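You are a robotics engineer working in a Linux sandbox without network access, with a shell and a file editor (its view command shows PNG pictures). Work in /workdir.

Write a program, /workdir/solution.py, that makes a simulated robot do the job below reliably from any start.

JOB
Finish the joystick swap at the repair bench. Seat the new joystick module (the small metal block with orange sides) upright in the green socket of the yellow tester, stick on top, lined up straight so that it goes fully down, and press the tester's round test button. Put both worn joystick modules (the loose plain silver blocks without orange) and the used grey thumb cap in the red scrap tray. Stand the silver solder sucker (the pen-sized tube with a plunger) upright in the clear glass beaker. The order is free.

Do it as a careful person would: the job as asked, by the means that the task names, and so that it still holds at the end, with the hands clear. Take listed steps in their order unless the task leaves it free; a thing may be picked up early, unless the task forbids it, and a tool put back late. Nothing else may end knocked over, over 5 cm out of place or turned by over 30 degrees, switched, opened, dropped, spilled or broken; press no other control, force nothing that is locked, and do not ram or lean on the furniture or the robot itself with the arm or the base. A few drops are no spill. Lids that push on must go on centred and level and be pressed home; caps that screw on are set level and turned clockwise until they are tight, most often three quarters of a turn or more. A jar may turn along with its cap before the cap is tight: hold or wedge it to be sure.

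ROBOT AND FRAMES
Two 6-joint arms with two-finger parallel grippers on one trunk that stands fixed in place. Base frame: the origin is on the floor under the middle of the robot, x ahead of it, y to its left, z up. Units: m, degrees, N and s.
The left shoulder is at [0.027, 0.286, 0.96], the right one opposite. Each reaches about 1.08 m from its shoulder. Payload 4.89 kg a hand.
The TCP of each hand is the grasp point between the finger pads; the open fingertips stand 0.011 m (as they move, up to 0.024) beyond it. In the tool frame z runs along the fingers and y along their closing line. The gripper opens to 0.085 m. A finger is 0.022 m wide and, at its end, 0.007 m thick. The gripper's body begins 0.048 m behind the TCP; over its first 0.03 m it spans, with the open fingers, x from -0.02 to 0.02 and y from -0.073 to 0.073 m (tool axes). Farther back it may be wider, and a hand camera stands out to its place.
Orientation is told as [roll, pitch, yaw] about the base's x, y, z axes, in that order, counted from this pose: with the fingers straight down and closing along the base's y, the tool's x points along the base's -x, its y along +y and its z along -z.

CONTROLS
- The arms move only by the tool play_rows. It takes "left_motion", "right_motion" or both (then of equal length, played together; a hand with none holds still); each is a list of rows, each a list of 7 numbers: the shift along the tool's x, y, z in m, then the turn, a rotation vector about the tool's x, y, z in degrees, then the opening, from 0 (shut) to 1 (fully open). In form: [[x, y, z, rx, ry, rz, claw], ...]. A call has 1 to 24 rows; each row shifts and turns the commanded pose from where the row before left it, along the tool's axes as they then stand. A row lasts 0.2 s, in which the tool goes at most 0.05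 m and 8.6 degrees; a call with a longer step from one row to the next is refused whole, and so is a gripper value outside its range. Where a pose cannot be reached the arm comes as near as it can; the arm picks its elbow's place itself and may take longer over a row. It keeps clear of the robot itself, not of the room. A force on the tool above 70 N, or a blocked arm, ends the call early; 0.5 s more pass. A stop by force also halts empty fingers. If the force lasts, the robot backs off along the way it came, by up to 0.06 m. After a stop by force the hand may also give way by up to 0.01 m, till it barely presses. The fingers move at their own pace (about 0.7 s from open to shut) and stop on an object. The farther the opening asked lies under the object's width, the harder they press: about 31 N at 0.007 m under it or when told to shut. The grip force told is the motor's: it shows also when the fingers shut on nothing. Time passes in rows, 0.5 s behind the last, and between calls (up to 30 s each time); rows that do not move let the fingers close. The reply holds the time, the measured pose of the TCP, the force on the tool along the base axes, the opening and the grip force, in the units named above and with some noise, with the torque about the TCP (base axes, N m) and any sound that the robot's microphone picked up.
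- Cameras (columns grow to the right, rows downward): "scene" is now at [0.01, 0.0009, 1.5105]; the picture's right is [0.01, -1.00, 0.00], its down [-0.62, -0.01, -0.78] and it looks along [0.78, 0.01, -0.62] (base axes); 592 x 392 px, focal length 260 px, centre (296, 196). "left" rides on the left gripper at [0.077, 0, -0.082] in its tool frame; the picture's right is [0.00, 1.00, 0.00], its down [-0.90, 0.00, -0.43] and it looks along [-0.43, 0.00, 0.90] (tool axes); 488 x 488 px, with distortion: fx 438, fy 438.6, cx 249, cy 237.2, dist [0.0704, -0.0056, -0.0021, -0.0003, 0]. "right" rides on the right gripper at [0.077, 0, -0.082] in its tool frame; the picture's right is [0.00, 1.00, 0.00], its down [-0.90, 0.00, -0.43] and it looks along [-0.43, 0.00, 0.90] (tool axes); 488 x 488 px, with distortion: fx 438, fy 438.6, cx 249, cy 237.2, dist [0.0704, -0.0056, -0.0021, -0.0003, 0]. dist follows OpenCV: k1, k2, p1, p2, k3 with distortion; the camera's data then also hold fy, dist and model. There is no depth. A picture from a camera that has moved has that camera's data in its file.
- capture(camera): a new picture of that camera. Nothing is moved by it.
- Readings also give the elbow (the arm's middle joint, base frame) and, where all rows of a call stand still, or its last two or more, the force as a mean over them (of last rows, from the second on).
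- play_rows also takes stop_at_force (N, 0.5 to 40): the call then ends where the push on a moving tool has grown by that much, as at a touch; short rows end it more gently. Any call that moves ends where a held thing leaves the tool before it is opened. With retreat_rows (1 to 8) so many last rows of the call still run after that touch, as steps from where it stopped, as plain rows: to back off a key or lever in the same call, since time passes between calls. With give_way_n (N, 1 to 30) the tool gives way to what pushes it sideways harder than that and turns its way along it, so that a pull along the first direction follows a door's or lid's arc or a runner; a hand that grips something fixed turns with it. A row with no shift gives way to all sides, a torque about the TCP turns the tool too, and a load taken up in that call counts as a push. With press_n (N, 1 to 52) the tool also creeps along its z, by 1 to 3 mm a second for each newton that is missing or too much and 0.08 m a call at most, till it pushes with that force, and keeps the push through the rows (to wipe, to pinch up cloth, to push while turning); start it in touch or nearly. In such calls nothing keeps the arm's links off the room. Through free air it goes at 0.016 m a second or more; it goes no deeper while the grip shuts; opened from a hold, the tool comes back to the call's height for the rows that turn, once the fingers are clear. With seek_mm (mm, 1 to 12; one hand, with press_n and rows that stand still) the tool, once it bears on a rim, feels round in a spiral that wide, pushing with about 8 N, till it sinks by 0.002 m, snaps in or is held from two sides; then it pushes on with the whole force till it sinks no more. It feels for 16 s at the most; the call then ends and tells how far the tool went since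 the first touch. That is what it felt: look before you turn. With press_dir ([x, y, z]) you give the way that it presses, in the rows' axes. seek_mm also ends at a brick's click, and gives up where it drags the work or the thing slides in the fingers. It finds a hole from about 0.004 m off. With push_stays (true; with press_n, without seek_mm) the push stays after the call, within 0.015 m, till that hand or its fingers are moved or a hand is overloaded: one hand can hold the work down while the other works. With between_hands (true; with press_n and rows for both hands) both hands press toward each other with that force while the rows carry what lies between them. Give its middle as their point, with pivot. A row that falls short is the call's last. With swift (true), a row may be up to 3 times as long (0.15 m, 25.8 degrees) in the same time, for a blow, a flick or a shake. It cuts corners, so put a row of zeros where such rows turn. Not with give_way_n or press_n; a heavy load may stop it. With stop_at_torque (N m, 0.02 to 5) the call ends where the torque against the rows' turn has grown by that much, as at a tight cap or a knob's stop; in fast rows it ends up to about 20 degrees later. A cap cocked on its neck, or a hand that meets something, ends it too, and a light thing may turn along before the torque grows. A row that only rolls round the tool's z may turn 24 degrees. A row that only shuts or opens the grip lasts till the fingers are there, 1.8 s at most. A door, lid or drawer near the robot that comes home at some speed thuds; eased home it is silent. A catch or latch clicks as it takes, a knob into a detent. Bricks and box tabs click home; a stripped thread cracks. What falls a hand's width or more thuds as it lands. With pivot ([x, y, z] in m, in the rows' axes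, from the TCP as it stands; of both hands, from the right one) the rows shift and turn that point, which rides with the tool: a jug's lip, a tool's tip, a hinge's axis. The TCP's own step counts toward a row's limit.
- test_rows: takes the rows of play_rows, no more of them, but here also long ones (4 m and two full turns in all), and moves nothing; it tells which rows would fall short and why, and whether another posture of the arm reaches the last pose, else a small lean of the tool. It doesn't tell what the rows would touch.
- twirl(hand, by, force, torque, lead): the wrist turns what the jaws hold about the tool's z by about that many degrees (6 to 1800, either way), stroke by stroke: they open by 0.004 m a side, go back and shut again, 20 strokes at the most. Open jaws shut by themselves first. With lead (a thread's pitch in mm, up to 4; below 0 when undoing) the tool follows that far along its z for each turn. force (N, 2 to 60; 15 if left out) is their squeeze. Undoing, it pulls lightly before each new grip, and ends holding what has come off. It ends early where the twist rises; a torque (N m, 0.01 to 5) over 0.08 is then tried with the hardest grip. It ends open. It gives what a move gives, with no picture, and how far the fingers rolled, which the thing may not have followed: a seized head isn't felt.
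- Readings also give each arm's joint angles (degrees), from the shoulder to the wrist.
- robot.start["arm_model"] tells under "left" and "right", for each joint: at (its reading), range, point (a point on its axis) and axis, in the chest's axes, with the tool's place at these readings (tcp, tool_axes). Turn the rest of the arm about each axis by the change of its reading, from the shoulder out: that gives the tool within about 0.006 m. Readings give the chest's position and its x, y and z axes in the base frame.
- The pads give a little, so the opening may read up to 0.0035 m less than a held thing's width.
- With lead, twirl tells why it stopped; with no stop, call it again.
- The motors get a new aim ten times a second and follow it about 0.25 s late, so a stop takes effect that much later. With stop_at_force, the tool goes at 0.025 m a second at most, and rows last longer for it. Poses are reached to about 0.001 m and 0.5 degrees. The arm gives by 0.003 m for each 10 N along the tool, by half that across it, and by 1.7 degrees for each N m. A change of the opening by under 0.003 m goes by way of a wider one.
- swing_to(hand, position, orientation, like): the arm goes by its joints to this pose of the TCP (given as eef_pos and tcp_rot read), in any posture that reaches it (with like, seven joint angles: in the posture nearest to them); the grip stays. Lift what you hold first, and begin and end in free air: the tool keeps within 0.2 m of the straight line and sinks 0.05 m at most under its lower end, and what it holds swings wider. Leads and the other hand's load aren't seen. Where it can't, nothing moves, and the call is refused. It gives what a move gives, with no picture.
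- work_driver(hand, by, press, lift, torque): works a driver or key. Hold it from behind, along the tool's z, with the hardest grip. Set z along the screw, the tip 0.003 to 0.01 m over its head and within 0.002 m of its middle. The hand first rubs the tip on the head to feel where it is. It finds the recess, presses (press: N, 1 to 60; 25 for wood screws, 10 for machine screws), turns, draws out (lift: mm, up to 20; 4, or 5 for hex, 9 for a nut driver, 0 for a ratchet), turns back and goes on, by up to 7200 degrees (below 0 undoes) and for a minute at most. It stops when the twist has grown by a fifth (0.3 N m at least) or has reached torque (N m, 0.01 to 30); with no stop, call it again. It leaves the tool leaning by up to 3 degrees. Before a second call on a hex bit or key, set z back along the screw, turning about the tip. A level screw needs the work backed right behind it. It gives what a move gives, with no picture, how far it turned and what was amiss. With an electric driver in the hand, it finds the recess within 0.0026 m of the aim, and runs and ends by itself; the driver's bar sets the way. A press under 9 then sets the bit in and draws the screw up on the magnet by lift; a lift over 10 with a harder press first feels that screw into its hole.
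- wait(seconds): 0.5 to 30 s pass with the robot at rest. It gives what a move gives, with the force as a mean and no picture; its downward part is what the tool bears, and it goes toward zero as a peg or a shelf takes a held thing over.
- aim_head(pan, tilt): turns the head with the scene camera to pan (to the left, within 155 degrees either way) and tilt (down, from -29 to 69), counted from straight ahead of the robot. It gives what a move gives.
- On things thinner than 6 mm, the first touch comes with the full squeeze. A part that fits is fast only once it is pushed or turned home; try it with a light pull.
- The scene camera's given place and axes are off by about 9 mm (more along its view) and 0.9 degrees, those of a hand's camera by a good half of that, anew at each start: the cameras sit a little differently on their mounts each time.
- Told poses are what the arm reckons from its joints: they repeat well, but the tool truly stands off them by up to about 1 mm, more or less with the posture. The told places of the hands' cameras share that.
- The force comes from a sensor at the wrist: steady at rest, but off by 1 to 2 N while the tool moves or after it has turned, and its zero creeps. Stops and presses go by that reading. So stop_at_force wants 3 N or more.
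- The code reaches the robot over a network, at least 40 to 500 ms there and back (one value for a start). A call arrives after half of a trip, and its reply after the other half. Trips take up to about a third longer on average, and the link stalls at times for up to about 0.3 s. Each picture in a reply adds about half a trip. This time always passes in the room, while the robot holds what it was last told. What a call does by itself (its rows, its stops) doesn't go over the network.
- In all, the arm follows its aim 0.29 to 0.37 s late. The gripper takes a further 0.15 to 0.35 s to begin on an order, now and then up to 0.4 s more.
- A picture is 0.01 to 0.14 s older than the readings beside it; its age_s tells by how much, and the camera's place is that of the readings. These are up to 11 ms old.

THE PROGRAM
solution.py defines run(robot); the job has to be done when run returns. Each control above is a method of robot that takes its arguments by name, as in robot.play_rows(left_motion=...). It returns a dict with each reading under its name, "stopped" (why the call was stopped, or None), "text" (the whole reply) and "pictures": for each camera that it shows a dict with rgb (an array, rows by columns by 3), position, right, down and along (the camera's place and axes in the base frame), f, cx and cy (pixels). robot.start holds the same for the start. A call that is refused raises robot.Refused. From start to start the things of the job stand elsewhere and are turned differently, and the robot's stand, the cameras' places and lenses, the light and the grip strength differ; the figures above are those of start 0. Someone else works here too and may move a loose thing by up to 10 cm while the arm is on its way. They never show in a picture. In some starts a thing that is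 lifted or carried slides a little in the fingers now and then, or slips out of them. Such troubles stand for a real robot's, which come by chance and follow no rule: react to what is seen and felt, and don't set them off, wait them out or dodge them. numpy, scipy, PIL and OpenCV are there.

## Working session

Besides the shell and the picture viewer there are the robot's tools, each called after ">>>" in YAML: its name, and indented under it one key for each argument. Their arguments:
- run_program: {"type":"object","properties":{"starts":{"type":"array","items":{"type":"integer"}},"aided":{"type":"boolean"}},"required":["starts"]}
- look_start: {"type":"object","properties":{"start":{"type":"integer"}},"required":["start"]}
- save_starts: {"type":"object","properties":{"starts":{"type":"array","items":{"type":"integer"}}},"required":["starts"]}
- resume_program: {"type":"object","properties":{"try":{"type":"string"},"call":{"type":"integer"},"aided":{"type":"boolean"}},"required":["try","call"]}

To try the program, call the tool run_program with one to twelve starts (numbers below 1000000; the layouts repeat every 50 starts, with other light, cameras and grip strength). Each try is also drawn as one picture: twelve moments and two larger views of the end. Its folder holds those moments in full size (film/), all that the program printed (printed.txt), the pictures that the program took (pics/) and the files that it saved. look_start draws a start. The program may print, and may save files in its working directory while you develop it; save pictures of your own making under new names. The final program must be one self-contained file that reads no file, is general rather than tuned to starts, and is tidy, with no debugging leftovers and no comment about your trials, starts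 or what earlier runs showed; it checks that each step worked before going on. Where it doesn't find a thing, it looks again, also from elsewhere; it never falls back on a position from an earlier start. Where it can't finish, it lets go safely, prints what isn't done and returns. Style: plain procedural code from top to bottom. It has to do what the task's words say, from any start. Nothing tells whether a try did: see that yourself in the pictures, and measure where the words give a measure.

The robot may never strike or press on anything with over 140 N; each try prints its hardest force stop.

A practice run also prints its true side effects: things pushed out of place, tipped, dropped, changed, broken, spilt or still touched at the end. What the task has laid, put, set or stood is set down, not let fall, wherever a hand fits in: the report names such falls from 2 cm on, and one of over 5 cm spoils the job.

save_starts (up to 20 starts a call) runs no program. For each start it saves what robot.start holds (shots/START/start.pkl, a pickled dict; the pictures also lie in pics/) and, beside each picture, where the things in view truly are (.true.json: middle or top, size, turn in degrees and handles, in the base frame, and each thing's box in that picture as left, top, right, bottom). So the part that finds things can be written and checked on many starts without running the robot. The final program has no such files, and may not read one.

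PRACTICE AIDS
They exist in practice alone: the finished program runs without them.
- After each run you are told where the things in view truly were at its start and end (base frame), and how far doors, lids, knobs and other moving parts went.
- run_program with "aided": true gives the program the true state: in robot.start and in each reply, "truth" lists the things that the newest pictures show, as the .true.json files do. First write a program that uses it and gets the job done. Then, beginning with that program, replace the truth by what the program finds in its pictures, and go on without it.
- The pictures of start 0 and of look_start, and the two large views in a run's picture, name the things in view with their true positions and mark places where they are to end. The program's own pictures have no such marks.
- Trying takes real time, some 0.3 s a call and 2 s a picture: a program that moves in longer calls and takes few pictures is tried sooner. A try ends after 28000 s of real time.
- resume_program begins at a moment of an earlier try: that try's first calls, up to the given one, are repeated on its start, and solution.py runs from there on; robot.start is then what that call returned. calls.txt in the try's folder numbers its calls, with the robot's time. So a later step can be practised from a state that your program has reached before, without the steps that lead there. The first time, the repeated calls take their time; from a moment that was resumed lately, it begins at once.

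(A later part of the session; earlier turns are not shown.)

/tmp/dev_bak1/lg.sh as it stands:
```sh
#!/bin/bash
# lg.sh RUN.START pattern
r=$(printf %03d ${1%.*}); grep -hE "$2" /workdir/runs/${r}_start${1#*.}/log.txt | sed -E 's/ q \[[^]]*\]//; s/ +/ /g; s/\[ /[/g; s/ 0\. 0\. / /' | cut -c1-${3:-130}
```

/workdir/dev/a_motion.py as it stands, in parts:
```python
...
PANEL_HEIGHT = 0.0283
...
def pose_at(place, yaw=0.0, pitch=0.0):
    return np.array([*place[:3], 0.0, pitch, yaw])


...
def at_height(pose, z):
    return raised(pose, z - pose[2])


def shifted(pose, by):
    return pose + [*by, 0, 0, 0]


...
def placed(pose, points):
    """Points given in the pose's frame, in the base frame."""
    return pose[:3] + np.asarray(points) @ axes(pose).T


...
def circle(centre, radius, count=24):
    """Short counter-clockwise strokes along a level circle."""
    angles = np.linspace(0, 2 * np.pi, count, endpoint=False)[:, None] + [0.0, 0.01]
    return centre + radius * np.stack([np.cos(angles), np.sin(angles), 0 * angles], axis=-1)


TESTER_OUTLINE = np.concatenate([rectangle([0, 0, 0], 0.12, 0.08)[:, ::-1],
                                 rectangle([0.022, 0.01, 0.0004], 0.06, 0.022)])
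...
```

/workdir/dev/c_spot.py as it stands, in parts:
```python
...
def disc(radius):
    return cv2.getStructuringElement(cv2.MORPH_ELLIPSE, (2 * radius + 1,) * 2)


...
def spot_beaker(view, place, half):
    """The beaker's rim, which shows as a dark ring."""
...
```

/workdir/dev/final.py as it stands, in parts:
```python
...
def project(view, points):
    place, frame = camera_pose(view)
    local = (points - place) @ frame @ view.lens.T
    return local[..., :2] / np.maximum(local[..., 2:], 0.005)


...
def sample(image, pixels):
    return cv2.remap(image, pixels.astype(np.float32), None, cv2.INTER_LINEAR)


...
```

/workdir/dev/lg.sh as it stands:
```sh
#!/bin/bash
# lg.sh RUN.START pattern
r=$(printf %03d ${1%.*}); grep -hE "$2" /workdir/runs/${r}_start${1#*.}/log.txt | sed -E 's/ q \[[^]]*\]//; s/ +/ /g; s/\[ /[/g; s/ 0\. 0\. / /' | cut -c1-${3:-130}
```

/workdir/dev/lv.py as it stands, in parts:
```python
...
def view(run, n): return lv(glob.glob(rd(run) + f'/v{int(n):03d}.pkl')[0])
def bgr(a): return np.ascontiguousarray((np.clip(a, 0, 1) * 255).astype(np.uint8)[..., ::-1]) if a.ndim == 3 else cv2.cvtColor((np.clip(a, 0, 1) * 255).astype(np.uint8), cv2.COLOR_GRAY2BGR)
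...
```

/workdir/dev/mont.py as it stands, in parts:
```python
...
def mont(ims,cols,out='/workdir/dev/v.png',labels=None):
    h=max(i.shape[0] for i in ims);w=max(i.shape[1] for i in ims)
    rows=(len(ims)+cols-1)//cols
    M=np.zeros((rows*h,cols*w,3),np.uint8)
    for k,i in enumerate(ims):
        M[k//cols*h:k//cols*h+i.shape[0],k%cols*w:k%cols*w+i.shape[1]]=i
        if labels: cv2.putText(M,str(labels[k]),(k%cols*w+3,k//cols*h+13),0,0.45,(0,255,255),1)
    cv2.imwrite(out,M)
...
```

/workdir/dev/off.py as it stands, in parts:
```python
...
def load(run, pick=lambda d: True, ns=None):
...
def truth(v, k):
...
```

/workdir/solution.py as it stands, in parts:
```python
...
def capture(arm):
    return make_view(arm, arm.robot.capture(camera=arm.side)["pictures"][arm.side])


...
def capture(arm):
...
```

>>> run_program:
  starts: [13,14,15,16,17,18,20,21]
  aided: true

```text
start 13: the program ran to its end; ended at 385 s after 188 calls; force stops 0; side effects: none; picture: runs/014_start13/film.png
truly, at the start (base frame, m): new joystick module middle [0.625, -0.081, 0.861], turned 152.0 degrees; tester socket top [0.52, 0.108, 0.878], turned -90.0 degrees; drift tester test button middle [0.498, 0.048, 0.88], slid to -0.0 (shut 0.0, open 0.002); worn joystick module middle [0.862, -0.199, 0.866], turned -114.0 degrees; scrap tray top [0.418, -0.274, 0.852], turned -1.0 degrees; worn joystick module middle [0.668, -0.132, 0.857], turned -90.0 degrees; used thumb cap middle [0.386, 0.055, 0.859], turned 48.0 degrees; solder sucker middle [0.808, -0.233, 0.865], turned -82.0 degrees; water beaker middle [0.449, -0.121, 0.897], turned 82.0 degrees; solder sucker plunger middle [0.698, -0.249, 0.865], slid to -0.0 (shut 0.0, open 0.036);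 solder sucker release button middle [0.753, -0.241, 0.876], slid to -0.0 (shut 0.0, open 0.002); forceps arm middle [0.799, -0.281, 0.857], turned to 0.0 degrees (shut 0.0, open 32.0); scrap tray middle [0.418, -0.274, 0.867], turned -1.0 degrees; ring forceps middle [0.811, -0.262, 0.857], turned -90.0 degrees; stick drift tester middle [0.52, 0.07, 0.867], turned -90.0 degrees; joystick carton middle [0.786, -0.187, 0.866], turned -92.0 degrees
truly, at the end (base frame, m): new joystick module middle [0.52, 0.108, 0.889], turned -91.0 degrees; tester socket top [0.52, 0.108, 0.878], turned -90.0 degrees; drift tester test button middle [0.498, 0.048, 0.88], slid to -0.0 (shut 0.0, open 0.002); worn joystick module middle [0.391, -0.273, 0.863], turned 180.0 degrees; scrap tray top [0.418, -0.274, 0.852], turned -1.0 degrees; worn joystick module middle [0.419, -0.273, 0.859], turned -90.0 degrees; used thumb cap middle [0.445, -0.273, 0.861], turned 3.0 degrees; solder sucker middle [0.442, -0.117, 0.922], turned -113.0 degrees; water beaker middle [0.449, -0.121, 0.897], turned 82.0 degrees; scrap tray middle [0.418, -0.274, 0.867], turned -1.0 degrees; board brush middle [0.645, 0.55, 0.867], turned -10.0 degrees
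truly, parts that move: drift tester test button slides from 0 (shut) to 2 (open) mm: -0 at the start, -0 to 1.4 on the way, -0 at the end; solder sucker plunger slides from 0 (shut) to 36 (open) mm: -0 at the start, -0 to -0 on the way, -0 at the end; solder sucker release button slides from 0 (shut) to 2 (open) mm: -0 at the start, -0 to -0 on the way, -0 at the end; forceps arm turns from 0 (shut) to 32 (open) degrees: 0 at the start, 0 to 0 on the way, 0 at the end; tweezers leg turns from 0 (shut) to 4 (open) degrees: -0 at the start, -0 to -0 on the way, -0 at the end; long jaw clamp screw turns from 0 (shut) to 720 (open) degrees: 1.3 at the start, 1.3 to 1.3 on the way, 1.3 at the end; long holder jaw slides from 0 (shut) to 8 (open) mm: 0 at the start, 0 to 0 on the way, 0 at the end; short jaw clamp screw turns from 0 (shut) to 63 (open) degrees: 1.5 at the start, 1.5 to 1.5 on the way, 1.5 at the end
The job is done.

start 14: the program ran to its end; ended at 425 s after 199 calls; force stops 0; side effects: none; picture: runs/014_start14/film.png
truly, at the start (base frame, m): new joystick module middle [0.432, 0.0, 0.861], turned -88.0 degrees; tester socket top [0.52, 0.158, 0.878], turned -90.0 degrees; drift tester test button middle [0.498, 0.098, 0.88], slid to -0.0 (shut 0.0, open 0.002); worn joystick module middle [0.862, -0.149, 0.866], turned -114.0 degrees; scrap tray top [0.568, -0.163, 0.852], turned 119.0 degrees; worn joystick module middle [0.668, -0.082, 0.857], turned -90.0 degrees; used thumb cap middle [0.37, 0.052, 0.859], turned 155.0 degrees; solder sucker middle [0.808, -0.183, 0.865], turned -82.0 degrees; water beaker middle [0.561, -0.013, 0.897], turned -107.0 degrees; stick drift tester middle [0.52, 0.12, 0.867], turned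 -90.0 degrees; tweezers middle [0.691, 0.132, 0.853], turned -90.0 degrees; tweezers leg middle [0.696, 0.13, 0.853], turned to -0.0 degrees (shut 0.0, open 4.0); pry tool middle [0.716, 0.145, 0.852], turned -94.0 degrees; scrap tray middle [0.568, -0.163, 0.867], turned 119.0 degrees
truly, at the end (base frame, m): new joystick module middle [0.52, 0.158, 0.889], turned -90.0 degrees; tester socket top [0.52, 0.158, 0.878], turned -90.0 degrees; drift tester test button middle [0.498, 0.098, 0.88], slid to -0.0 (shut 0.0, open 0.002); worn joystick module middle [0.555, -0.14, 0.863], turned 119.0 degrees; scrap tray top [0.568, -0.163, 0.852], turned 119.0 degrees; worn joystick module middle [0.569, -0.163, 0.859], turned 119.0 degrees; used thumb cap middle [0.581, -0.184, 0.861], turned 83.0 degrees; solder sucker middle [0.554, -0.011, 0.921], turned -125.0 degrees; water beaker middle [0.561, -0.013, 0.897], turned -107.0 degrees; board brush middle [0.645, 0.6, 0.867], turned -10.0 degrees
truly, parts that move: drift tester test button slides from 0 (shut) to 2 (open) mm: -0 at the start, -0 to 1.4 on the way, -0 at the end; tweezers leg turns from 0 (shut) to 4 (open) degrees: -0 at the start, -0 to -0 on the way, -0 at the end; holder cradle turns from 0 (shut) to 40 (open) degrees: -0 at the start, -0 to -0 on the way, -0 at the end; long jaw clamp screw turns from 0 (shut) to 720 (open) degrees: 1.3 at the start, 1.3 to 1.3 on the way, 1.3 at the end; long holder jaw slides from 0 (shut) to 8 (open) mm: 0 at the start, 0 to 0 on the way, 0 at the end; solder sucker plunger slides from 0 (shut) to 36 (open) mm: -0 at the start, -0 to -0 on the way, -0 at the end; solder sucker release button slides from 0 (shut) to 2 (open) mm: -0 at the start, -0 to -0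 on the way, -0 at the end; forceps arm turns from 0 (shut) to 32 (open) degrees: 0 at the start, 0 to 0 on the way, 0 at the end
Trouble: the solder sucker left the fingers
The job is done.

start 15: the program ran to its end; ended at 135 s after 84 calls; force stops 0; side effects: none; picture: runs/014_start15/film.png
truly, at the start (base frame, m): new joystick module middle [0.656, -0.003, 0.861], turned 60.0 degrees; tester socket top [0.47, 0.208, 0.878], turned -90.0 degrees; drift tester test button middle [0.448, 0.148, 0.88], slid to -0.0 (shut 0.0, open 0.002); worn joystick module middle [0.812, -0.099, 0.866], turned -114.0 degrees; scrap tray top [0.509, -0.168, 0.852], turned -1.0 degrees; worn joystick module middle [0.618, -0.032, 0.857], turned -90.0 degrees; used thumb cap middle [0.522, 0.073, 0.859], turned 165.0 degrees; solder sucker middle [0.758, -0.133, 0.865], turned -82.0 degrees; water beaker middle [0.415, -0.011, 0.897], turned 179.0 degrees; stick drift tester middle [0.47, 0.17, 0.867], turned -90.0 degrees; tweezers middle [0.641, 0.182, 0.853], turned -90.0 degrees; tweezers leg middle [0.646, 0.18, 0.853], turned to -0.0 degrees (shut 0.0, open 4.0); pry tool middle [0.666, 0.195, 0.852], turned -94.0 degrees; scrap tray middle [0.509, -0.168, 0.867], turned -1.0 degrees; controller chassis middle [0.783, 0.05, 0.928], turned -90.0 degrees; long jaw clamp screw middle [0.827, 0.138, 0.92], turned to 1.3 degrees (shut 0.0, open 720.0)
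truly, at the end (base frame, m): new joystick module middle [0.656, -0.003, 0.861], turned 60.0 degrees; tester socket top [0.47, 0.208, 0.878], turned -90.0 degrees; drift tester test button middle [0.448, 0.148, 0.88], slid to -0.0 (shut 0.0, open 0.002); scrap tray top [0.509, -0.168, 0.852], turned -1.0 degrees; used thumb cap middle [0.522, 0.073, 0.859], turned 165.0 degrees; solder sucker middle [0.758, -0.133, 0.865], turned -82.0 degrees; water beaker middle [0.415, -0.011, 0.897], turned 179.0 degrees; board brush middle [0.595, 0.65, 0.867], turned -10.0 degrees
truly, parts that move: drift tester test button slides from 0 (shut) to 2 (open) mm: -0 at the start, -0 to -0 on the way, -0 at the end; tweezers leg turns from 0 (shut) to 4 (open) degrees: -0 at the start, -0 to -0 on the way, -0 at the end; long jaw clamp screw turns from 0 (shut) to 720 (open) degrees: 1.3 at the start, 1.3 to 1.3 on the way, 1.3 at the end; holder cradle turns from 0 (shut) to 40 (open) degrees: -0 at the start, -0 to -0 on the way, -0 at the end; short holder jaw slides from 0 (shut) to 1 (open) mm: 0 at the start, 0 to 0 on the way, 0 at the end; short jaw clamp screw turns from 0 (shut) to 63 (open) degrees: 1.5 at the start, 1.5 to 1.5 on the way, 1.5 at the end; long holder jaw slides from 0 (shut) to 8 (open) mm: 0 at the start, 0 to 0 on the way, 0 at the end; solder sucker plunger slides from 0 (shut) to 36 (open) mm: -0 at the start, -0 to -0 on the way, -0 at the end
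Trouble: the tester's panel cannot be made out
Trouble: the tester's panel cannot be made out
Trouble: the tester's panel cannot be made out
Trouble: the tester's panel cannot be made out
Trouble: the tester's panel cannot be made out
Not done: the whole job, since the tester, the tray and the beaker could not all be made out.

start 16: the program ran to its end; ended at 586 s after 289 calls; force stops 0; side effects: none; picture: runs/014_start16/film.png
truly, at the start (base frame, m): new joystick module middle [0.57, -0.074, 0.861], turned 125.0 degrees; tester socket top [0.52, 0.108, 0.878], turned -90.0 degrees; drift tester test button middle [0.498, 0.048, 0.88], slid to -0.0 (shut 0.0, open 0.002); worn joystick module middle [0.862, -0.199, 0.866], turned -114.0 degrees; scrap tray top [0.571, -0.228, 0.852], turned 26.0 degrees; worn joystick module middle [0.668, -0.132, 0.857], turned -90.0 degrees; used thumb cap middle [0.592, 0.009, 0.859], turned -177.0 degrees; solder sucker middle [0.808, -0.233, 0.865], turned -82.0 degrees; water beaker middle [0.383, -0.038, 0.897], turned 18.0 degrees; scrap tray middle [0.571, -0.228, 0.867], turned 26.0 degrees; stick drift tester middle [0.52, 0.07, 0.867], turned -90.0 degrees; solder sucker plunger middle [0.698, -0.249, 0.865], slid to -0.0 (shut 0.0, open 0.036); solder sucker release button middle [0.753, -0.241, 0.876], slid to -0.0 (shut 0.0, open 0.002); tweezers middle [0.691, 0.082, 0.853], turned -90.0 degrees; joystick carton middle [0.786, -0.187, 0.866], turned -92.0 degrees; tweezers leg middle [0.696, 0.08, 0.853], turned to -0.0 degrees (shut 0.0, open 4.0)
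truly, at the end (base frame, m): new joystick module middle [0.52, 0.108, 0.889], turned -91.0 degrees; tester socket top [0.52, 0.108, 0.878], turned -90.0 degrees; drift tester test button middle [0.498, 0.048, 0.88], slid to -0.0 (shut 0.0, open 0.002); worn joystick module middle [0.595, -0.217, 0.863], turned -154.0 degrees; scrap tray top [0.571, -0.228, 0.852], turned 26.0 degrees; worn joystick module middle [0.572, -0.228, 0.859], turned -64.0 degrees; used thumb cap middle [0.547, -0.241, 0.861], turned -152.0 degrees; solder sucker middle [0.81, -0.24, 0.865], turned -87.0 degrees; water beaker middle [0.383, -0.038, 0.897], turned 18.0 degrees; board brush middle [0.645, 0.55, 0.867], turned -10.0 degrees
truly, parts that move: drift tester test button slides from 0 (shut) to 2 (open) mm: -0 at the start, -0 to 1.4 on the way, -0 at the end; solder sucker plunger slides from 0 (shut) to 36 (open) mm: -0 at the start, -0 to -0 on the way, -0 at the end; solder sucker release button slides from 0 (shut) to 2 (open) mm: -0 at the start, -0 to -0 on the way, -0 at the end; tweezers leg turns from 0 (shut) to 4 (open) degrees: -0 at the start, -0 to -0 on the way, -0 at the end; long jaw clamp screw turns from 0 (shut) to 720 (open) degrees: 1.3 at the start, 1.3 to 1.3 on the way, 1.3 at the end; holder cradle turns from 0 (shut) to 40 (open) degrees: -0 at the start, -0 to -0 on the way, -0 at the end; short jaw clamp screw turns from 0 (shut) to 63 (open) degrees: 1.5 at the start, 1.5 to 1.5 on the way, 1.5 at the end; tilt lock knob turns from 0 (shut) to 180 (open) degrees: 0 at the start, 0 to 0 on the way, 0 at the end
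Trouble: the sucker is not seen over the beaker
Trouble: the sucker is not seen over the beaker
Trouble: the sucker is not seen over the beaker
Trouble: the sucker is not seen over the beaker
Trouble: the sucker is not seen over the beaker
Not done: standing the solder sucker in the beaker.

start 17: the program ran to its end; ended at 370 s after 184 calls; force stops 0; side effects: none; picture: runs/014_start17/film.png
truly, at the start (base frame, m): new joystick module middle [0.684, 0.029, 0.861], turned -35.0 degrees; tester socket top [0.52, 0.158, 0.878], turned -90.0 degrees; drift tester test button middle [0.498, 0.098, 0.88], slid to -0.0 (shut 0.0, open 0.002); worn joystick module middle [0.862, -0.149, 0.866], turned -114.0 degrees; scrap tray top [0.577, -0.105, 0.852], turned 75.0 degrees; worn joystick module middle [0.668, -0.082, 0.857], turned -90.0 degrees; used thumb cap middle [0.559, 0.0, 0.859], turned 8.0 degrees; solder sucker middle [0.808, -0.183, 0.865], turned -82.0 degrees; water beaker middle [0.434, -0.158, 0.897], turned 72.0 degrees; solder sucker plunger middle [0.698, -0.199, 0.865], slid to -0.0 (shut 0.0, open 0.036); scrap tray middle [0.577, -0.105, 0.867], turned 75.0 degrees; solder sucker release button middle [0.753, -0.191, 0.876], slid to -0.0 (shut 0.0, open 0.002); forceps arm middle [0.799, -0.231, 0.857], turned to 0.0 degrees (shut 0.0, open 32.0); ring forceps middle [0.811, -0.212, 0.857], turned -90.0 degrees; joystick carton middle [0.786, -0.137, 0.866], turned -92.0 degrees; stick drift tester middle [0.52, 0.12, 0.867], turned -90.0 degrees
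truly, at the end (base frame, m): new joystick module middle [0.52, 0.158, 0.889], turned -90.0 degrees; tester socket top [0.52, 0.158, 0.878], turned -90.0 degrees; drift tester test button middle [0.498, 0.098, 0.88], slid to -0.0 (shut 0.0, open 0.002); worn joystick module middle [0.585, -0.078, 0.863], turned -106.0 degrees; scrap tray top [0.577, -0.105, 0.852], turned 75.0 degrees; worn joystick module middle [0.578, -0.105, 0.859], turned -16.0 degrees; used thumb cap middle [0.571, -0.131, 0.861], turned 22.0 degrees; solder sucker middle [0.428, -0.154, 0.921], turned -116.0 degrees; water beaker middle [0.434, -0.158, 0.897], turned 71.0 degrees; solder sucker plunger middle [0.379, -0.132, 1.02], slid to -0.0 (shut 0.0, open 0.036); solder sucker release button middle [0.413, -0.148, 0.976], slid to -0.0 (shut 0.0, open 0.002); board brush middle [0.645, 0.6, 0.867], turned -10.0 degrees
truly, parts that move: drift tester test button slides from 0 (shut) to 2 (open) mm: -0 at the start, -0 to 1.4 on the way, -0 at the end; solder sucker plunger slides from 0 (shut) to 36 (open) mm: -0 at the start, -0 to -0 on the way, -0 at the end; solder sucker release button slides from 0 (shut) to 2 (open) mm: -0 at the start, -0 to -0 on the way, -0 at the end; forceps arm turns from 0 (shut) to 32 (open) degrees: 0 at the start, 0 to 0 on the way, 0 at the end; tweezers leg turns from 0 (shut) to 4 (open) degrees: -0 at the start, -0 to -0 on the way, -0 at the end; holder cradle turns from 0 (shut) to 40 (open) degrees: -0 at the start, -0 to -0 on the way, -0 at the end; long jaw clamp screw turns from 0 (shut) to 720 (open) degrees: 1.3 at the start, 1.3 to 1.3 on the way, 1.3 at the end; long holder jaw slides from 0 (shut) to 8 (open) mm: 0 at the start, 0 to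 0 on the way, 0 at the end
The job is done.

start 18: the program ran to its end; ended at 376 s after 199 calls; force stops 0; side effects: none; picture: runs/014_start18/film.png
truly, at the start (base frame, m): new joystick module middle [0.663, 0.011, 0.861], turned 128.0 degrees; tester socket top [0.52, 0.208, 0.878], turned -90.0 degrees; drift tester test button middle [0.498, 0.148, 0.88], slid to -0.0 (shut 0.0, open 0.002); worn joystick module middle [0.862, -0.099, 0.866], turned -114.0 degrees; scrap tray top [0.625, -0.138, 0.852], turned 145.0 degrees; worn joystick module middle [0.668, -0.032, 0.857], turned -90.0 degrees; used thumb cap middle [0.387, 0.165, 0.859], turned 5.0 degrees; solder sucker middle [0.808, -0.133, 0.865], turned -82.0 degrees; water beaker middle [0.481, 0.018, 0.897], turned -144.0 degrees; scrap tray middle [0.625, -0.138, 0.867], turned 145.0 degrees; stick drift tester middle [0.52, 0.17, 0.867], turned -90.0 degrees; solder sucker plunger middle [0.698, -0.149, 0.865], slid to -0.0 (shut 0.0, open 0.036); solder sucker release button middle [0.753, -0.141, 0.876], slid to -0.0 (shut 0.0, open 0.002); joystick carton middle [0.786, -0.087, 0.866], turned -92.0 degrees; ring forceps middle [0.811, -0.162, 0.857], turned -90.0 degrees; forceps arm middle [0.799, -0.181, 0.857], turned to 0.0 degrees (shut 0.0, open 32.0)
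truly, at the end (base frame, m): new joystick module middle [0.519, 0.208, 0.889], turned -89.0 degrees; tester socket top [0.52, 0.208, 0.878], turned -90.0 degrees; drift tester test button middle [0.498, 0.148, 0.88], slid to -0.0 (shut 0.0, open 0.002); worn joystick module middle [0.604, -0.122, 0.863], turned 146.0 degrees; scrap tray top [0.625, -0.138, 0.852], turned 145.0 degrees; worn joystick module middle [0.626, -0.139, 0.859], turned -125.0 degrees; used thumb cap middle [0.648, -0.154, 0.861], turned -73.0 degrees; solder sucker middle [0.473, 0.022, 0.922], turned -96.0 degrees; water beaker middle [0.481, 0.018, 0.897], turned -144.0 degrees
truly, parts that move: drift tester test button slides from 0 (shut) to 2 (open) mm: -0 at the start, -0 to 1.4 on the way, -0 at the end; solder sucker plunger slides from 0 (shut) to 36 (open) mm: -0 at the start, -0 to -0 on the way, -0 at the end; solder sucker release button slides from 0 (shut) to 2 (open) mm: -0 at the start, -0 to -0 on the way, -0 at the end; forceps arm turns from 0 (shut) to 32 (open) degrees: 0 at the start, 0 to 0 on the way, -0 at the end; tweezers leg turns from 0 (shut) to 4 (open) degrees: -0 at the start, -0 to -0 on the way, -0 at the end; holder cradle turns from 0 (shut) to 40 (open) degrees: -0 at the start, -0 to -0 on the way, -0 at the end; long holder jaw slides from 0 (shut) to 8 (open) mm: 0 at the start, 0 to 0 on the way, 0 at the end; long jaw clamp screw turns from 0 (shut) to 720 (open) degrees: 1.3 at the start, 1.3 to 1.3 on the way, 1.3 at the end
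The job is done.

start 20: the program ran to its end; ended at 357 s after 184 calls; force stops 0; side effects: none; picture: runs/014_start20/film.png
truly, at the start (base frame, m): new joystick module middle [0.464, 0.109, 0.861], turned -37.0 degrees; tester socket top [0.57, 0.108, 0.878], turned -90.0 degrees; drift tester test button middle [0.548, 0.048, 0.88], slid to -0.0 (shut 0.0, open 0.002); worn joystick module middle [0.912, -0.199, 0.866], turned -114.0 degrees; scrap tray top [0.614, -0.17, 0.852], turned 177.0 degrees; worn joystick module middle [0.718, -0.132, 0.857], turned -90.0 degrees; used thumb cap middle [0.573, 0.163, 0.859], turned -8.0 degrees; solder sucker middle [0.858, -0.233, 0.865], turned -82.0 degrees; water beaker middle [0.46, -0.253, 0.897], turned 106.0 degrees; scrap tray middle [0.614, -0.17, 0.867], turned 177.0 degrees; solder sucker plunger middle [0.748, -0.249, 0.865], slid to -0.0 (shut 0.0, open 0.036); stick drift tester middle [0.57, 0.07, 0.867], turned -90.0 degrees; solder sucker release button middle [0.803, -0.241, 0.876], slid to -0.0 (shut 0.0, open 0.002)
truly, at the end (base frame, m): tester socket top [0.57, 0.108, 0.878], turned -90.0 degrees; worn joystick module middle [0.589, -0.17, 0.863], turned 177.0 degrees; scrap tray top [0.614, -0.17, 0.852], turned 177.0 degrees; worn joystick module middle [0.615, -0.171, 0.859], turned -93.0 degrees; used thumb cap middle [0.641, -0.172, 0.861], turned -97.0 degrees; solder sucker middle [0.455, -0.245, 0.921], turned -115.0 degrees; water beaker middle [0.461, -0.253, 0.897], turned 106.0 degrees; solder sucker plunger middle [0.414, -0.212, 1.019], slid to -0.0 (shut 0.0, open 0.036); solder sucker release button middle [0.444, -0.232, 0.975],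 slid to -0.0 (shut 0.0, open 0.002)
truly, parts that move: drift tester test button slides from 0 (shut) to 2 (open) mm: -0 at the start, -0 to 1.3 on the way, -0 at the end; solder sucker plunger slides from 0 (shut) to 36 (open) mm: -0 at the start, -0 to -0 on the way, -0 at the end; solder sucker release button slides from 0 (shut) to 2 (open) mm: -0 at the start, -0 to -0 on the way, -0 at the end; tweezers leg turns from 0 (shut) to 4 (open) degrees: -0 at the start, -0 to -0 on the way, -0 at the end; long jaw clamp screw turns from 0 (shut) to 720 (open) degrees: 1.3 at the start, 1.3 to 1.3 on the way, 1.3 at the end; holder cradle turns from 0 (shut) to 40 (open) degrees: -0 at the start, -0 to -0 on the way, -0 at the end; forceps arm turns from 0 (shut) to 32 (open) degrees: 0 at the start, 0 to 0 on the way, -0 at the end; short jaw clamp screw turns from 0 (shut) to 63 (open) degrees: 1.5 at the start, 1.5 to 1.5 on the way, 1.5 at the end
The job is done.

start 21: the program ran to its end; ended at 421 s after 222 calls; force stops 0; side effects: none; picture: runs/014_start21/film.png
truly, at the start (base frame, m): new joystick module middle [0.617, 0.137, 0.861], turned 21.0 degrees; tester socket top [0.52, 0.208, 0.878], turned -90.0 degrees; drift tester test button middle [0.498, 0.148, 0.88], slid to -0.0 (shut 0.0, open 0.002); worn joystick module middle [0.862, -0.099, 0.866], turned -114.0 degrees; scrap tray top [0.541, -0.145, 0.852], turned -10.0 degrees; worn joystick module middle [0.668, -0.032, 0.857], turned -90.0 degrees; used thumb cap middle [0.454, 0.269, 0.859], turned 19.0 degrees; solder sucker middle [0.808, -0.133, 0.865], turned -82.0 degrees; water beaker middle [0.478, 0.043, 0.897], turned -163.0 degrees; stick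 drift tester middle [0.52, 0.17, 0.867], turned -90.0 degrees; scrap tray middle [0.541, -0.145, 0.867], turned -10.0 degrees; tweezers middle [0.691, 0.182, 0.853], turned -90.0 degrees; solder sucker plunger middle [0.698, -0.149, 0.865], slid to -0.0 (shut 0.0, open 0.036); tweezers leg middle [0.696, 0.18, 0.853], turned to -0.0 degrees (shut 0.0, open 4.0); pry tool middle [0.716, 0.195, 0.852], turned -94.0 degrees; solder sucker release button middle [0.753, -0.141, 0.876], slid to -0.0 (shut 0.0, open 0.002)
truly, at the end (base frame, m): new joystick module middle [0.52, 0.208, 0.889], turned -89.0 degrees; tester socket top [0.52, 0.208, 0.878], turned -90.0 degrees; drift tester test button middle [0.498, 0.148, 0.88], slid to -0.0 (shut 0.0, open 0.002); worn joystick module middle [0.514, -0.139, 0.863], turned 170.0 degrees; scrap tray top [0.541, -0.145, 0.852], turned -10.0 degrees; worn joystick module middle [0.54, -0.145, 0.859], turned -101.0 degrees; used thumb cap middle [0.569, -0.15, 0.861], turned 24.0 degrees; solder sucker middle [0.471, 0.049, 0.922], turned -118.0 degrees; water beaker middle [0.478, 0.043, 0.897], turned -163.0 degrees
truly, parts that move: drift tester test button slides from 0 (shut) to 2 (open) mm: -0 at the start, -0 to 1.4 on the way, -0 at the end; solder sucker plunger slides from 0 (shut) to 36 (open) mm: -0 at the start, -0 to -0 on the way, -0 at the end; tweezers leg turns from 0 (shut) to 4 (open) degrees: -0 at the start, -0 to -0 on the way, -0 at the end; solder sucker release button slides from 0 (shut) to 2 (open) mm: -0 at the start, -0 to -0 on the way, -0 at the end; long holder jaw slides from 0 (shut) to 8 (open) mm: 0 at the start, 0 to 0 on the way, 0 at the end; holder cradle turns from 0 (shut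) to 40 (open) degrees: -0 at the start, -0 to -0 on the way, -0 at the end; long jaw clamp screw turns from 0 (shut) to 720 (open) degrees: 1.3 at the start, 1.3 to 1.3 on the way, 1.3 at the end; short jaw clamp screw turns from 0 (shut) to 63 (open) degrees: 1.5 at the start, 1.5 to 1.5 on the way, 1.5 at the end
The job is done.
```

```bash
cd /workdir/dev; ./lg.sh 14.15 'fit_tester|locate' | head -8; for s in 13 14 16 17 18 20 21; do echo -n "$s: "; ./lg.sh 14.$s 'fit_tester' | head -10 | grep -oE '\] [0-9.]+' | tr -d ']\n'; echo; done; for s in 13 14 16 17 18 20 21; do echo -n "$s: "; ./lg.sh 14.$s 'match_barrel' | awk '{printf "%s/%s ", $(NF-2), $NF}'; echo; done; ./lg.sh 14.14 '' 170 | grep -B7 -A10 'left the fingers'
```

```text
3 capture left ['look_from', 'survey', 'leads_to', 'locate', 'get_bearings']
5 capture left ['look_from', 'survey', 'leads_to', 'locate', 'get_bearings']
7 capture left ['look_from', 'survey', 'leads_to', 'locate', 'get_bearings']
10 capture right ['look_from', 'survey', 'leads_to', 'locate', 'get_bearings']
12 capture right ['look_from', 'survey', 'leads_to', 'locate', 'get_bearings']
14 capture right ['look_from', 'survey', 'leads_to', 'locate', 'get_bearings']
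16 capture right ['look_from', 'survey', 'leads_to', 'locate', 'get_bearings']
18 capture right ['look_from', 'survey', 'leads_to', 'locate', 'get_bearings']
13:  1 1 1 1 1 1 1 1 1 1
14:  1 1 1 1 1 1 1 1 1 1
16:  1 1 1 1 1 1 1 1 1 1
17:  1 1 1 1 1 1 1 1 1 1
18:  1 1 1 1 1 1 1 1 1 1
20:  1 1 1 1 1 1 1 1 1 1
21:  1 1 1 1 1 1 1 1 1 1
13: 79./0.9351) 264./0.9696) 
14: 81.5/0.7797) 261./0.8845) 
16: 79./0.9728) 79./0.947) 79./0.8656) 78.5/0.9) 78./0.8456) 
17: 79.5/0.917) 342./0.8756) 
18: 78.5/0.8413) 6./0.9467) 
20: 79./0.9661) 249./1) 
21: 78.5/0.8444) 345./0.8334) 
> locate solder sucker -> ([0.8083 -0.1823 0.8634 8.5 ] .) 
164 play_rows 339.4 right 18 [0.7383, -0.1927, 1.0103] [0.2, 0.1, 8.8] F [-1.3, -1.4, 0.6] w 0.0288 
165 play_rows 340.9 right 3 [0.7389, -0.1927, 0.9172] [0.0, 0.0, 8.5] F [-1.5, -2.0, 0.1] w 0.0288 
166 play_rows 345.9 right 21 4.0 [0.7385, -0.1926, 0.8821] [-0.1, 0.0, 8.4] F [0.4, 1.0, 1.6] w 0.0288 stopped in row 21 (right hand): the force on the tool changed by as
167 play_rows 346.9 right 1 [0.7383, -0.1928, 0.8829] [0.0, 0.0, 8.4] F [0.3, 1.2, 0.6] w 0.0288 
168 play_rows 348.6 right 2 [0.7383, -0.1927, 0.883] [0.0, 0.1, 8.4] F [0.2, 1.1, 0.4] w 0.02 
169 play_rows 351.2 right 6 [0.7386, -0.1926, 0.9333] [0.0, 0.0, 8.4] F [0.1, 0.8, 0.3] w 0.0 stopped in row 6 (right hand): the held thing left the tool; the commanded p
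Trouble: the solder sucker left the fingers
170 play_rows 352.5 right 2 [0.738, -0.1926, 1.0109] [0.0, 0.0, 8.4] F [0.2, 0.5, 0.3] w 0.0 
171 play_rows 356.3 right 14 [0.3484, -0.5188, 1.1996] [-0.1, 0.1, -0.1] F [1.2, 1.2, -0.2] w 0.0 
> attempt stand_sucker -> False 
172 play_rows 360.4 right 15 [0.5706, 0.0182, 1.0627] [-0.1, 25.7, 73.4] F [0.0, -1.5, -0.1] w 0.0853 
173 capture right ['look_from', 'look_down', 'locate', 'stand_sucker']
TRUTH solder sucker [0.804 -0.182 0.865] -82.0 0
> finds_in beaker -> (([0.56 -0.015 0.9444 0. ] 1.76)) 
> locate beaker -> ([0.56 -0.015 0.9444 0. ] .) 
174 play_rows 363.3 right 7 [0.7389, -0.1599, 1.0628] [0.1, 25.5, 90.4] F [-1.2, -1.7, 0.1] w 0.0853 
175 capture right ['look_from', 'look_down', 'locate', 'pick_up_sucker', 'stand_sucker']
```

```bash
cd /workdir/dev; cat > t3.py <<'E'
from off import *
ims=[]
V=list(load('14.15',lambda d:'calibrate' in d['stack']))[:5]
for v in V:
    t=truth(v,'tester')[0]; t[2]=0.85+PANEL_HEIGHT
    im=bgr(v.image[...,:3]); 
    for q in project(v,placed(t,TESTER_OUTLINE)[:,0]): cv2.circle(im,tuple(int(x) for x in q),1,(0,255,0),1)
    ims.append(im)
V=list(load('14.16',lambda d:d['stack'][0]=='stand_sucker' or d['stack'][:2]==['look_from','stand_sucker']))
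ims.append(bgr(V[1].image[...,:3]))
mont([cv2.resize(i,None,fx=.75,fy=.75,interpolation=cv2.INTER_AREA) for i in ims],3)
for s in (13,14,16,17,18,20,21):
    V=list(load('14.%d'%s,lambda d:d['stack'][0]=='stand_sucker' or d['stack'][:2]==['look_from','stand_sucker']))[:2]
    b=truth(V[0],'beaker')[0]
    print(s,[round(next(spot_beaker(v,pose_at([b[0],b[1],0.85]),0.043)).score,2) for v in V],[round(next(spot_beaker(V[1],pose_at([b[0]+x,b[1]+y,0.85]),0.043)).score,2) for x,y in ((.03,0),(-.03,0),(0,.03),(0,-.03),(.06,.06),(-.06,.06))])
E
python3 t3.py
```

```text
13 [0.74, 0.6] [0.58, 0.3, 0.67, 0.2, 0.05, 0.07]
14 [0.59, 0.5] [0.4, 0.23, 0.68, 0.18, 0.12, 0.07]
16 [0.6, 0.26] [0.33, 0.23, 0.45, 0.37, 0.09, 0.11]
17 [0.73, 0.82] [0.75, 0.33, 0.84, 0.25, 0.07, 0.09]
18 [0.78, 0.61] [0.49, 0.47, 0.86, 0.53, 0.06, 0.07]
20 [0.76, 0.86] [0.7, 0.61, 0.99, 0.73, 0.1, 0.09]
21 [0.75, 0.69] [0.67, 0.44, 0.75, 0.75, 0.28, 0.07]
```

View /workdir/dev/v.png

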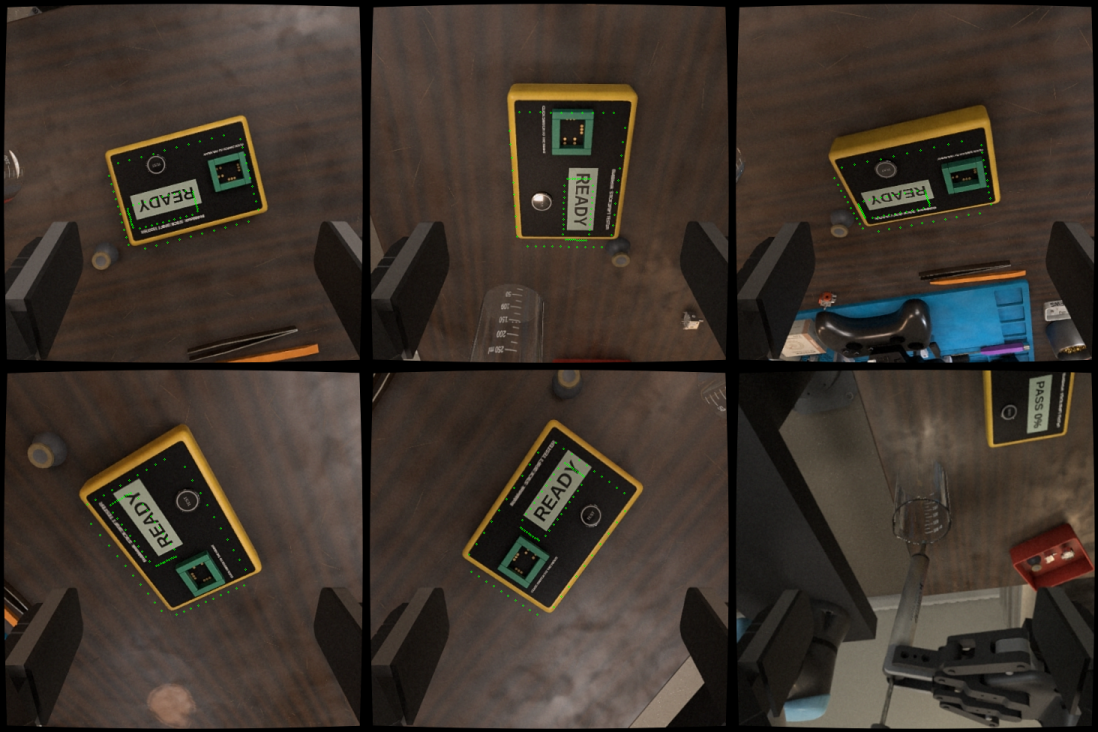

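```bash
cd /workdir/dev; for s in 18 21; do ./lg.sh 14.$s 'TRUTH|> attempt|survey' 90 | grep -v inhand | awk '/survey/{n++; next} {if(n)print "  survey x" n; n=0; print}' | tail -n +8 | cut -c1-70; done; cat > t4.py <<'E'
from off import *
def rim_share(view, beaker, th):
    light = np.log(cv2.GaussianBlur(view.image[..., :3].mean(axis=2), None, 0.8) + 0.05)
    lines = cv2.dilate(cv2.morphologyEx(light, cv2.MORPH_BLACKHAT, disc(4)), disc(2))
    return np.percentile(sample(lines, project(view, placed(beaker, circle([0, 0, 0], 0.0333, 60)))), th)
for r in ['13.5','13.7','13.12','13.35']+['14.%d'%s for s in (13,14,16,17,18,20,21)]:
    V=list(load(r,lambda d:d['stack'][0]=='stand_sucker' or d['stack'][:2]==['look_from','stand_sucker']))
    v=V[2] if r[:2]=='13' else V[1]
    b=at_height(truth(v,'beaker')[0],0.944)
    print(r,[(round(float(rim_share(v,b,th)),2),round(float(max(rim_share(v,shifted(b,[x,y,0]),th) for x,y in ((.02,0),(-.02,0),(0,.02),(0,-.02),(.06,.06),(-.06,.06),(.06,-.06)))),2)) for th in (25,40,50)])
E
python3 t4.py
```

```text
TRUTH stick drift tester [0.52 0.17 0.867] -90.0 0
  survey x3
TRUTH scrap tray [0.625 -0.138 0.867] 145.0 0
  survey x4
> attempt get_bearings -> True 
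> attempt seat_module -> True 
TRUTH new joystick module [0.519 0.208 0.889] -89.0 0
> attempt check_socket -> True 
> attempt press_button -> True 
> attempt scrap thumb cap -> True 
TRUTH used thumb cap [0.648 -0.154 0.861] -73.0 0
> attempt check_tray -> True 
> attempt scrap worn module -> True 
TRUTH worn joystick module0.021 [0.604 -0.122 0.863] 146.0 180
> attempt check_tray -> True 
> attempt scrap worn module -> True 
TRUTH worn joystick module0.019 [0.626 -0.139 0.859] -125.0 90
> attempt check_tray -> True 
TRUTH solder sucker [0.809 -0.135 1.033] -82.0 1
TRUTH solder sucker [0.469 0.021 1.048] -105.0 80
TRUTH solder sucker [0.473 0.022 0.922] -96.0 62
> attempt stand_sucker -> True 
> attempt recover -> True 
TRUTH stick drift tester [0.52 0.17 0.867] -90.0 0
  survey x3
TRUTH scrap tray [0.541 -0.145 0.867] -10.0 0
  survey x12
> attempt get_bearings -> True 
> attempt seat_module -> True 
TRUTH new joystick module [0.52 0.208 0.889] -89.0 0
> attempt check_socket -> True 
> attempt press_button -> True 
> attempt scrap thumb cap -> True 
TRUTH used thumb cap [0.569 -0.15 0.861] 24.0 0
> attempt check_tray -> True 
> attempt scrap worn module -> True 
TRUTH worn joystick module0.021 [0.514 -0.139 0.863] 170.0 180
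> attempt check_tray -> True 
> attempt scrap worn module -> True 
TRUTH worn joystick module0.019 [0.54 -0.145 0.859] -101.0 90
> attempt check_tray -> True 
TRUTH solder sucker [0.808 -0.134 1.033] -82.0 0
TRUTH solder sucker [0.467 0.05 1.048] -122.0 80
TRUTH solder sucker [0.471 0.049 0.922] -118.0 62
> attempt stand_sucker -> True 
> attempt recover -> True 
13.5 [(0.14, 0.04), (0.29, 0.05), (0.36, 0.1)]
13.7 [(0.12, 0.06), (0.25, 0.08), (0.34, 0.1)]
13.12 [(0.24, 0.03), (0.37, 0.04), (0.43, 0.05)]
13.35 [(0.11, 0.04), (0.29, 0.06), (0.36, 0.07)]
14.13 [(0.12, 0.04), (0.16, 0.08), (0.19, 0.09)]
14.14 [(0.12, 0.03), (0.18, 0.04), (0.25, 0.04)]
14.16 [(0.17, 0.04), (0.23, 0.06), (0.27, 0.11)]
14.17 [(0.19, 0.02), (0.27, 0.04), (0.29, 0.06)]
14.18 [(0.18, 0.03), (0.32, 0.06), (0.37, 0.07)]
14.20 [(0.27, 0.04), (0.32, 0.04), (0.36, 0.05)]
14.21 [(0.24, 0.02), (0.38, 0.04), (0.44, 0.04)]
```

```bash
cd /workdir/dev; ./lg.sh 14.21 'finds_in|> locate' 150 | sed -n '10,34p' | grep -v '()' ; echo; ./lg.sh 14.18 'capture' 200 | grep -c locate;  ./lg.sh 14.18 'finds_in|> locate' 130 | grep -v '()' | grep -E 'worn|sucker|cap'; grep -E '^ *16[6-9]' ../runs/014_start14/calls.txt | cut -c1-150
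cat > x1.py <<'E'
def run(robot):
    np.set_printoptions(precision=4, suppress=True, linewidth=200)
    for i in range(7):
        r = robot.play_rows(right_motion=[[0, 0, -0.0085, 0, 0, 0, 0]])
        c = robot.capture(camera='right')
        t = [t for t in c['truth'] if t['name'] == 'solder sucker'][0]
        print(r['right_eef_pos'][2], r['right_gripper_width'], r['right_grip_force'], r['right_ft_force'], t['centre'], t['tilt'], r['stopped'])
E
cp x1.py ../solution.py; sed -i '1i import numpy as np' ../solution.py
```

```text
> locate tester -> ([0.5205 0.1715 0.8783 270. ] .) 
> finds_in beaker -> (([0.476 0.043 0.9442 0. ] 1.44)) 
> finds_in beaker -> (([0.475 0.043 0.9442 0. ] 1.795)) 
> locate beaker -> ([0.475 0.043 0.9442 0. ] .) 
> finds_in tray -> (([0.534 -0.1431 0.8842 169.8245] 0.9)) 
> finds_in tray -> (([0.5454 -0.1136 0.8842 171.8699] 0.9)) 

24
> finds_in thumb cap -> (([0.386 0.165 0.8697 0. ] 1.294)) 
> finds_in thumb cap -> (([0.386 0.164 0.8697 0. ] 1.287)) 
> finds_in thumb cap -> (([0.386 0.165 0.8697 0. ] 1.329)) 
> locate thumb cap -> ([0.386 0.165 0.8697 0. ] .) 
> finds_in worn module -> (([0.6665 -0.032 0.8647 0.6477] 2.86)) 
> finds_in worn module -> (([0.6655 -0.0345 0.8647 -1.8757] 2.897) ([0.8321 -0.0527 0.8647 0. 0. 0.2722] 1.074)) 
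> finds_in worn module -> (([0.8671 -0.097 0.8647 -26.7027] 4.294) ([0.6665 -0.0355 0.8647 0. 0. -0.7579] 2.819)) 
> finds_in worn module -> (([0.8622 -0.1008 0.8647 -25.0859] 4.588)) 
> locate worn module -> ([0.8622 -0.1008 0.8647 -25.0859] .) 
> finds_in worn module -> (([0.6665 -0.032 0.8647 0.6477] 2.86)) 
> finds_in worn module -> (([0.6655 -0.0345 0.8647 -1.8757] 2.897) ([0.8321 -0.0527 0.8647 0. 0. 0.2722] 1.074)) 
> finds_in worn module -> (([0.8671 -0.097 0.8647 -26.7027] 4.294) ([0.6665 -0.0355 0.8647 0. 0. -0.7579] 2.819)) 
> finds_in worn module -> (([0.6675 -0.0335 0.8647 1.6587] 2.947)) 
> locate worn module -> ([0.6675 -0.0335 0.8647 1.6587] .) 
> finds_in solder sucker -> (([0.9141 0.211 0.8637 96. ] 1.046)) 
> finds_in solder sucker -> (([0.4559 -0.265 0.8637 87. ] 0.8959)) 
> finds_in solder sucker -> (([0.8028 -0.1329 0.8637 9. ] 1.593)) 
> finds_in solder sucker -> (([0.8 -0.1343 0.8637 9. ] 1.468)) 
> finds_in solder sucker -> (([0.807 -0.1342 0.8637 8.5 ] 1.53)) 
> locate solder sucker -> ([0.807 -0.1342 0.8637 8.5 ] .) 
166 345.9 s play_rows
167 346.9 s play_rows
168 348.6 s play_rows
169 351.2 s play_rows
```

>>> resume_program:
  try: "014_start14"
  call: 168
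  aided: true

```text
start 14: the program ran to its end; ended at 359 s after 14 calls; force stops 0; side effects: none; picture: runs/015_start14/film.png
truly, at the start (base frame, m): new joystick module middle [0.432, 0.0, 0.861], turned -88.0 degrees; tester socket top [0.52, 0.158, 0.878], turned -90.0 degrees; drift tester test button middle [0.498, 0.098, 0.88], slid to -0.0 (shut 0.0, open 0.002); worn joystick module middle [0.862, -0.149, 0.866], turned -114.0 degrees; scrap tray top [0.568, -0.163, 0.852], turned 119.0 degrees; worn joystick module middle [0.668, -0.082, 0.857], turned -90.0 degrees; used thumb cap middle [0.37, 0.052, 0.859], turned 155.0 degrees; solder sucker middle [0.808, -0.183, 0.865], turned -82.0 degrees; water beaker middle [0.561, -0.013, 0.897], turned -107.0 degrees; stick drift tester middle [0.52, 0.12, 0.867], turned -90.0 degrees; tweezers middle [0.691, 0.132, 0.853], turned -90.0 degrees; tweezers leg middle [0.696, 0.13, 0.853], turned to -0.0 degrees (shut 0.0, open 4.0); pry tool middle [0.716, 0.145, 0.852], turned -94.0 degrees; scrap tray middle [0.568, -0.163, 0.867], turned 119.0 degrees
truly, at the end (base frame, m): new joystick module middle [0.52, 0.158, 0.889], turned -90.0 degrees; tester socket top [0.52, 0.158, 0.878], turned -90.0 degrees; drift tester test button middle [0.498, 0.098, 0.88], slid to -0.0 (shut 0.0, open 0.002); worn joystick module middle [0.555, -0.14, 0.863], turned 119.0 degrees; scrap tray top [0.568, -0.163, 0.852], turned 119.0 degrees; worn joystick module middle [0.569, -0.163, 0.859], turned 119.0 degrees; used thumb cap middle [0.581, -0.184, 0.861], turned 83.0 degrees; solder sucker middle [0.804, -0.183, 0.865], turned -82.0 degrees; water beaker middle [0.561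, -0.013, 0.897], turned -107.0 degrees; solder sucker release button middle [0.749, -0.191, 0.877], slid to -0.0 (shut 0.0, open 0.002); solder sucker plunger middle [0.694, -0.199, 0.865], slid to -0.0 (shut 0.0, open 0.036); ring forceps middle [0.811, -0.212, 0.857], turned -90.0 degrees; joystick carton middle [0.786, -0.136, 0.866], turned -91.0 degrees; forceps arm middle [0.799, -0.231, 0.857], turned to 0.0 degrees (shut 0.0, open 32.0); chip puller arm middle [0.863, -0.217, 0.86], turned to -0.0 degrees (shut 0.0, open 15.0); scrap tray middle [0.568, -0.163, 0.867], turned 119.0 degrees
truly, parts that move: drift tester test button slides from 0 (shut) to 2 (open) mm: -0 at the start, -0 to 1.4 on the way, -0 at the end; tweezers leg turns from 0 (shut) to 4 (open) degrees: -0 at the start, -0 to -0 on the way, -0 at the end; long jaw clamp screw turns from 0 (shut) to 720 (open) degrees: 1.3 at the start, 1.3 to 1.3 on the way, 1.3 at the end; solder sucker plunger slides from 0 (shut) to 36 (open) mm: -0 at the start, -0 to -0 on the way, -0 at the end; solder sucker release button slides from 0 (shut) to 2 (open) mm: -0 at the start, -0 to -0 on the way, -0 at the end; holder cradle turns from 0 (shut) to 40 (open) degrees: -0 at the start, -0 to -0 on the way, -0 at the end; forceps arm turns from 0 (shut) to 32 (open) degrees: 0 at the start, 0 to 0 on the way, 0 at the end; short jaw clamp screw turns from 0 (shut) to 63 (open) degrees: 1.5 at the start, 1.5 to 1.5 on the way, 1.5 at the end
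0.8918 0.02 40.7 [0.5, 1.0, -0.6] [0.808, -0.183, 0.874] 0 None
0.9001 0.02 40.9 [-0.2, 1.2, -0.4] [0.808, -0.183, 0.882] 0 None
0.9086 0.0132 1.9 [0.5, 1.3, 0.3] [0.804, -0.183, 0.865] 0 None
0.9084 0.0 32.3 [0.4, 0.3, 0.4] [0.804, -0.183, 0.865] 0 stopped in row 1 (right hand): the held thing left the tool; the commanded pose is now the measured one
0.9171 0.0 32.7 [0.2, 0.9, -0.6] [0.804, -0.183, 0.865] 0 None
0.9254 0.0 33.4 [0.4, 1.0, -0.2] [0.804, -0.183, 0.865] 0 None
0.9338 0.0 32.9 [0.4, 0.4, -0.5] [0.804, -0.183, 0.865] 0 None
```

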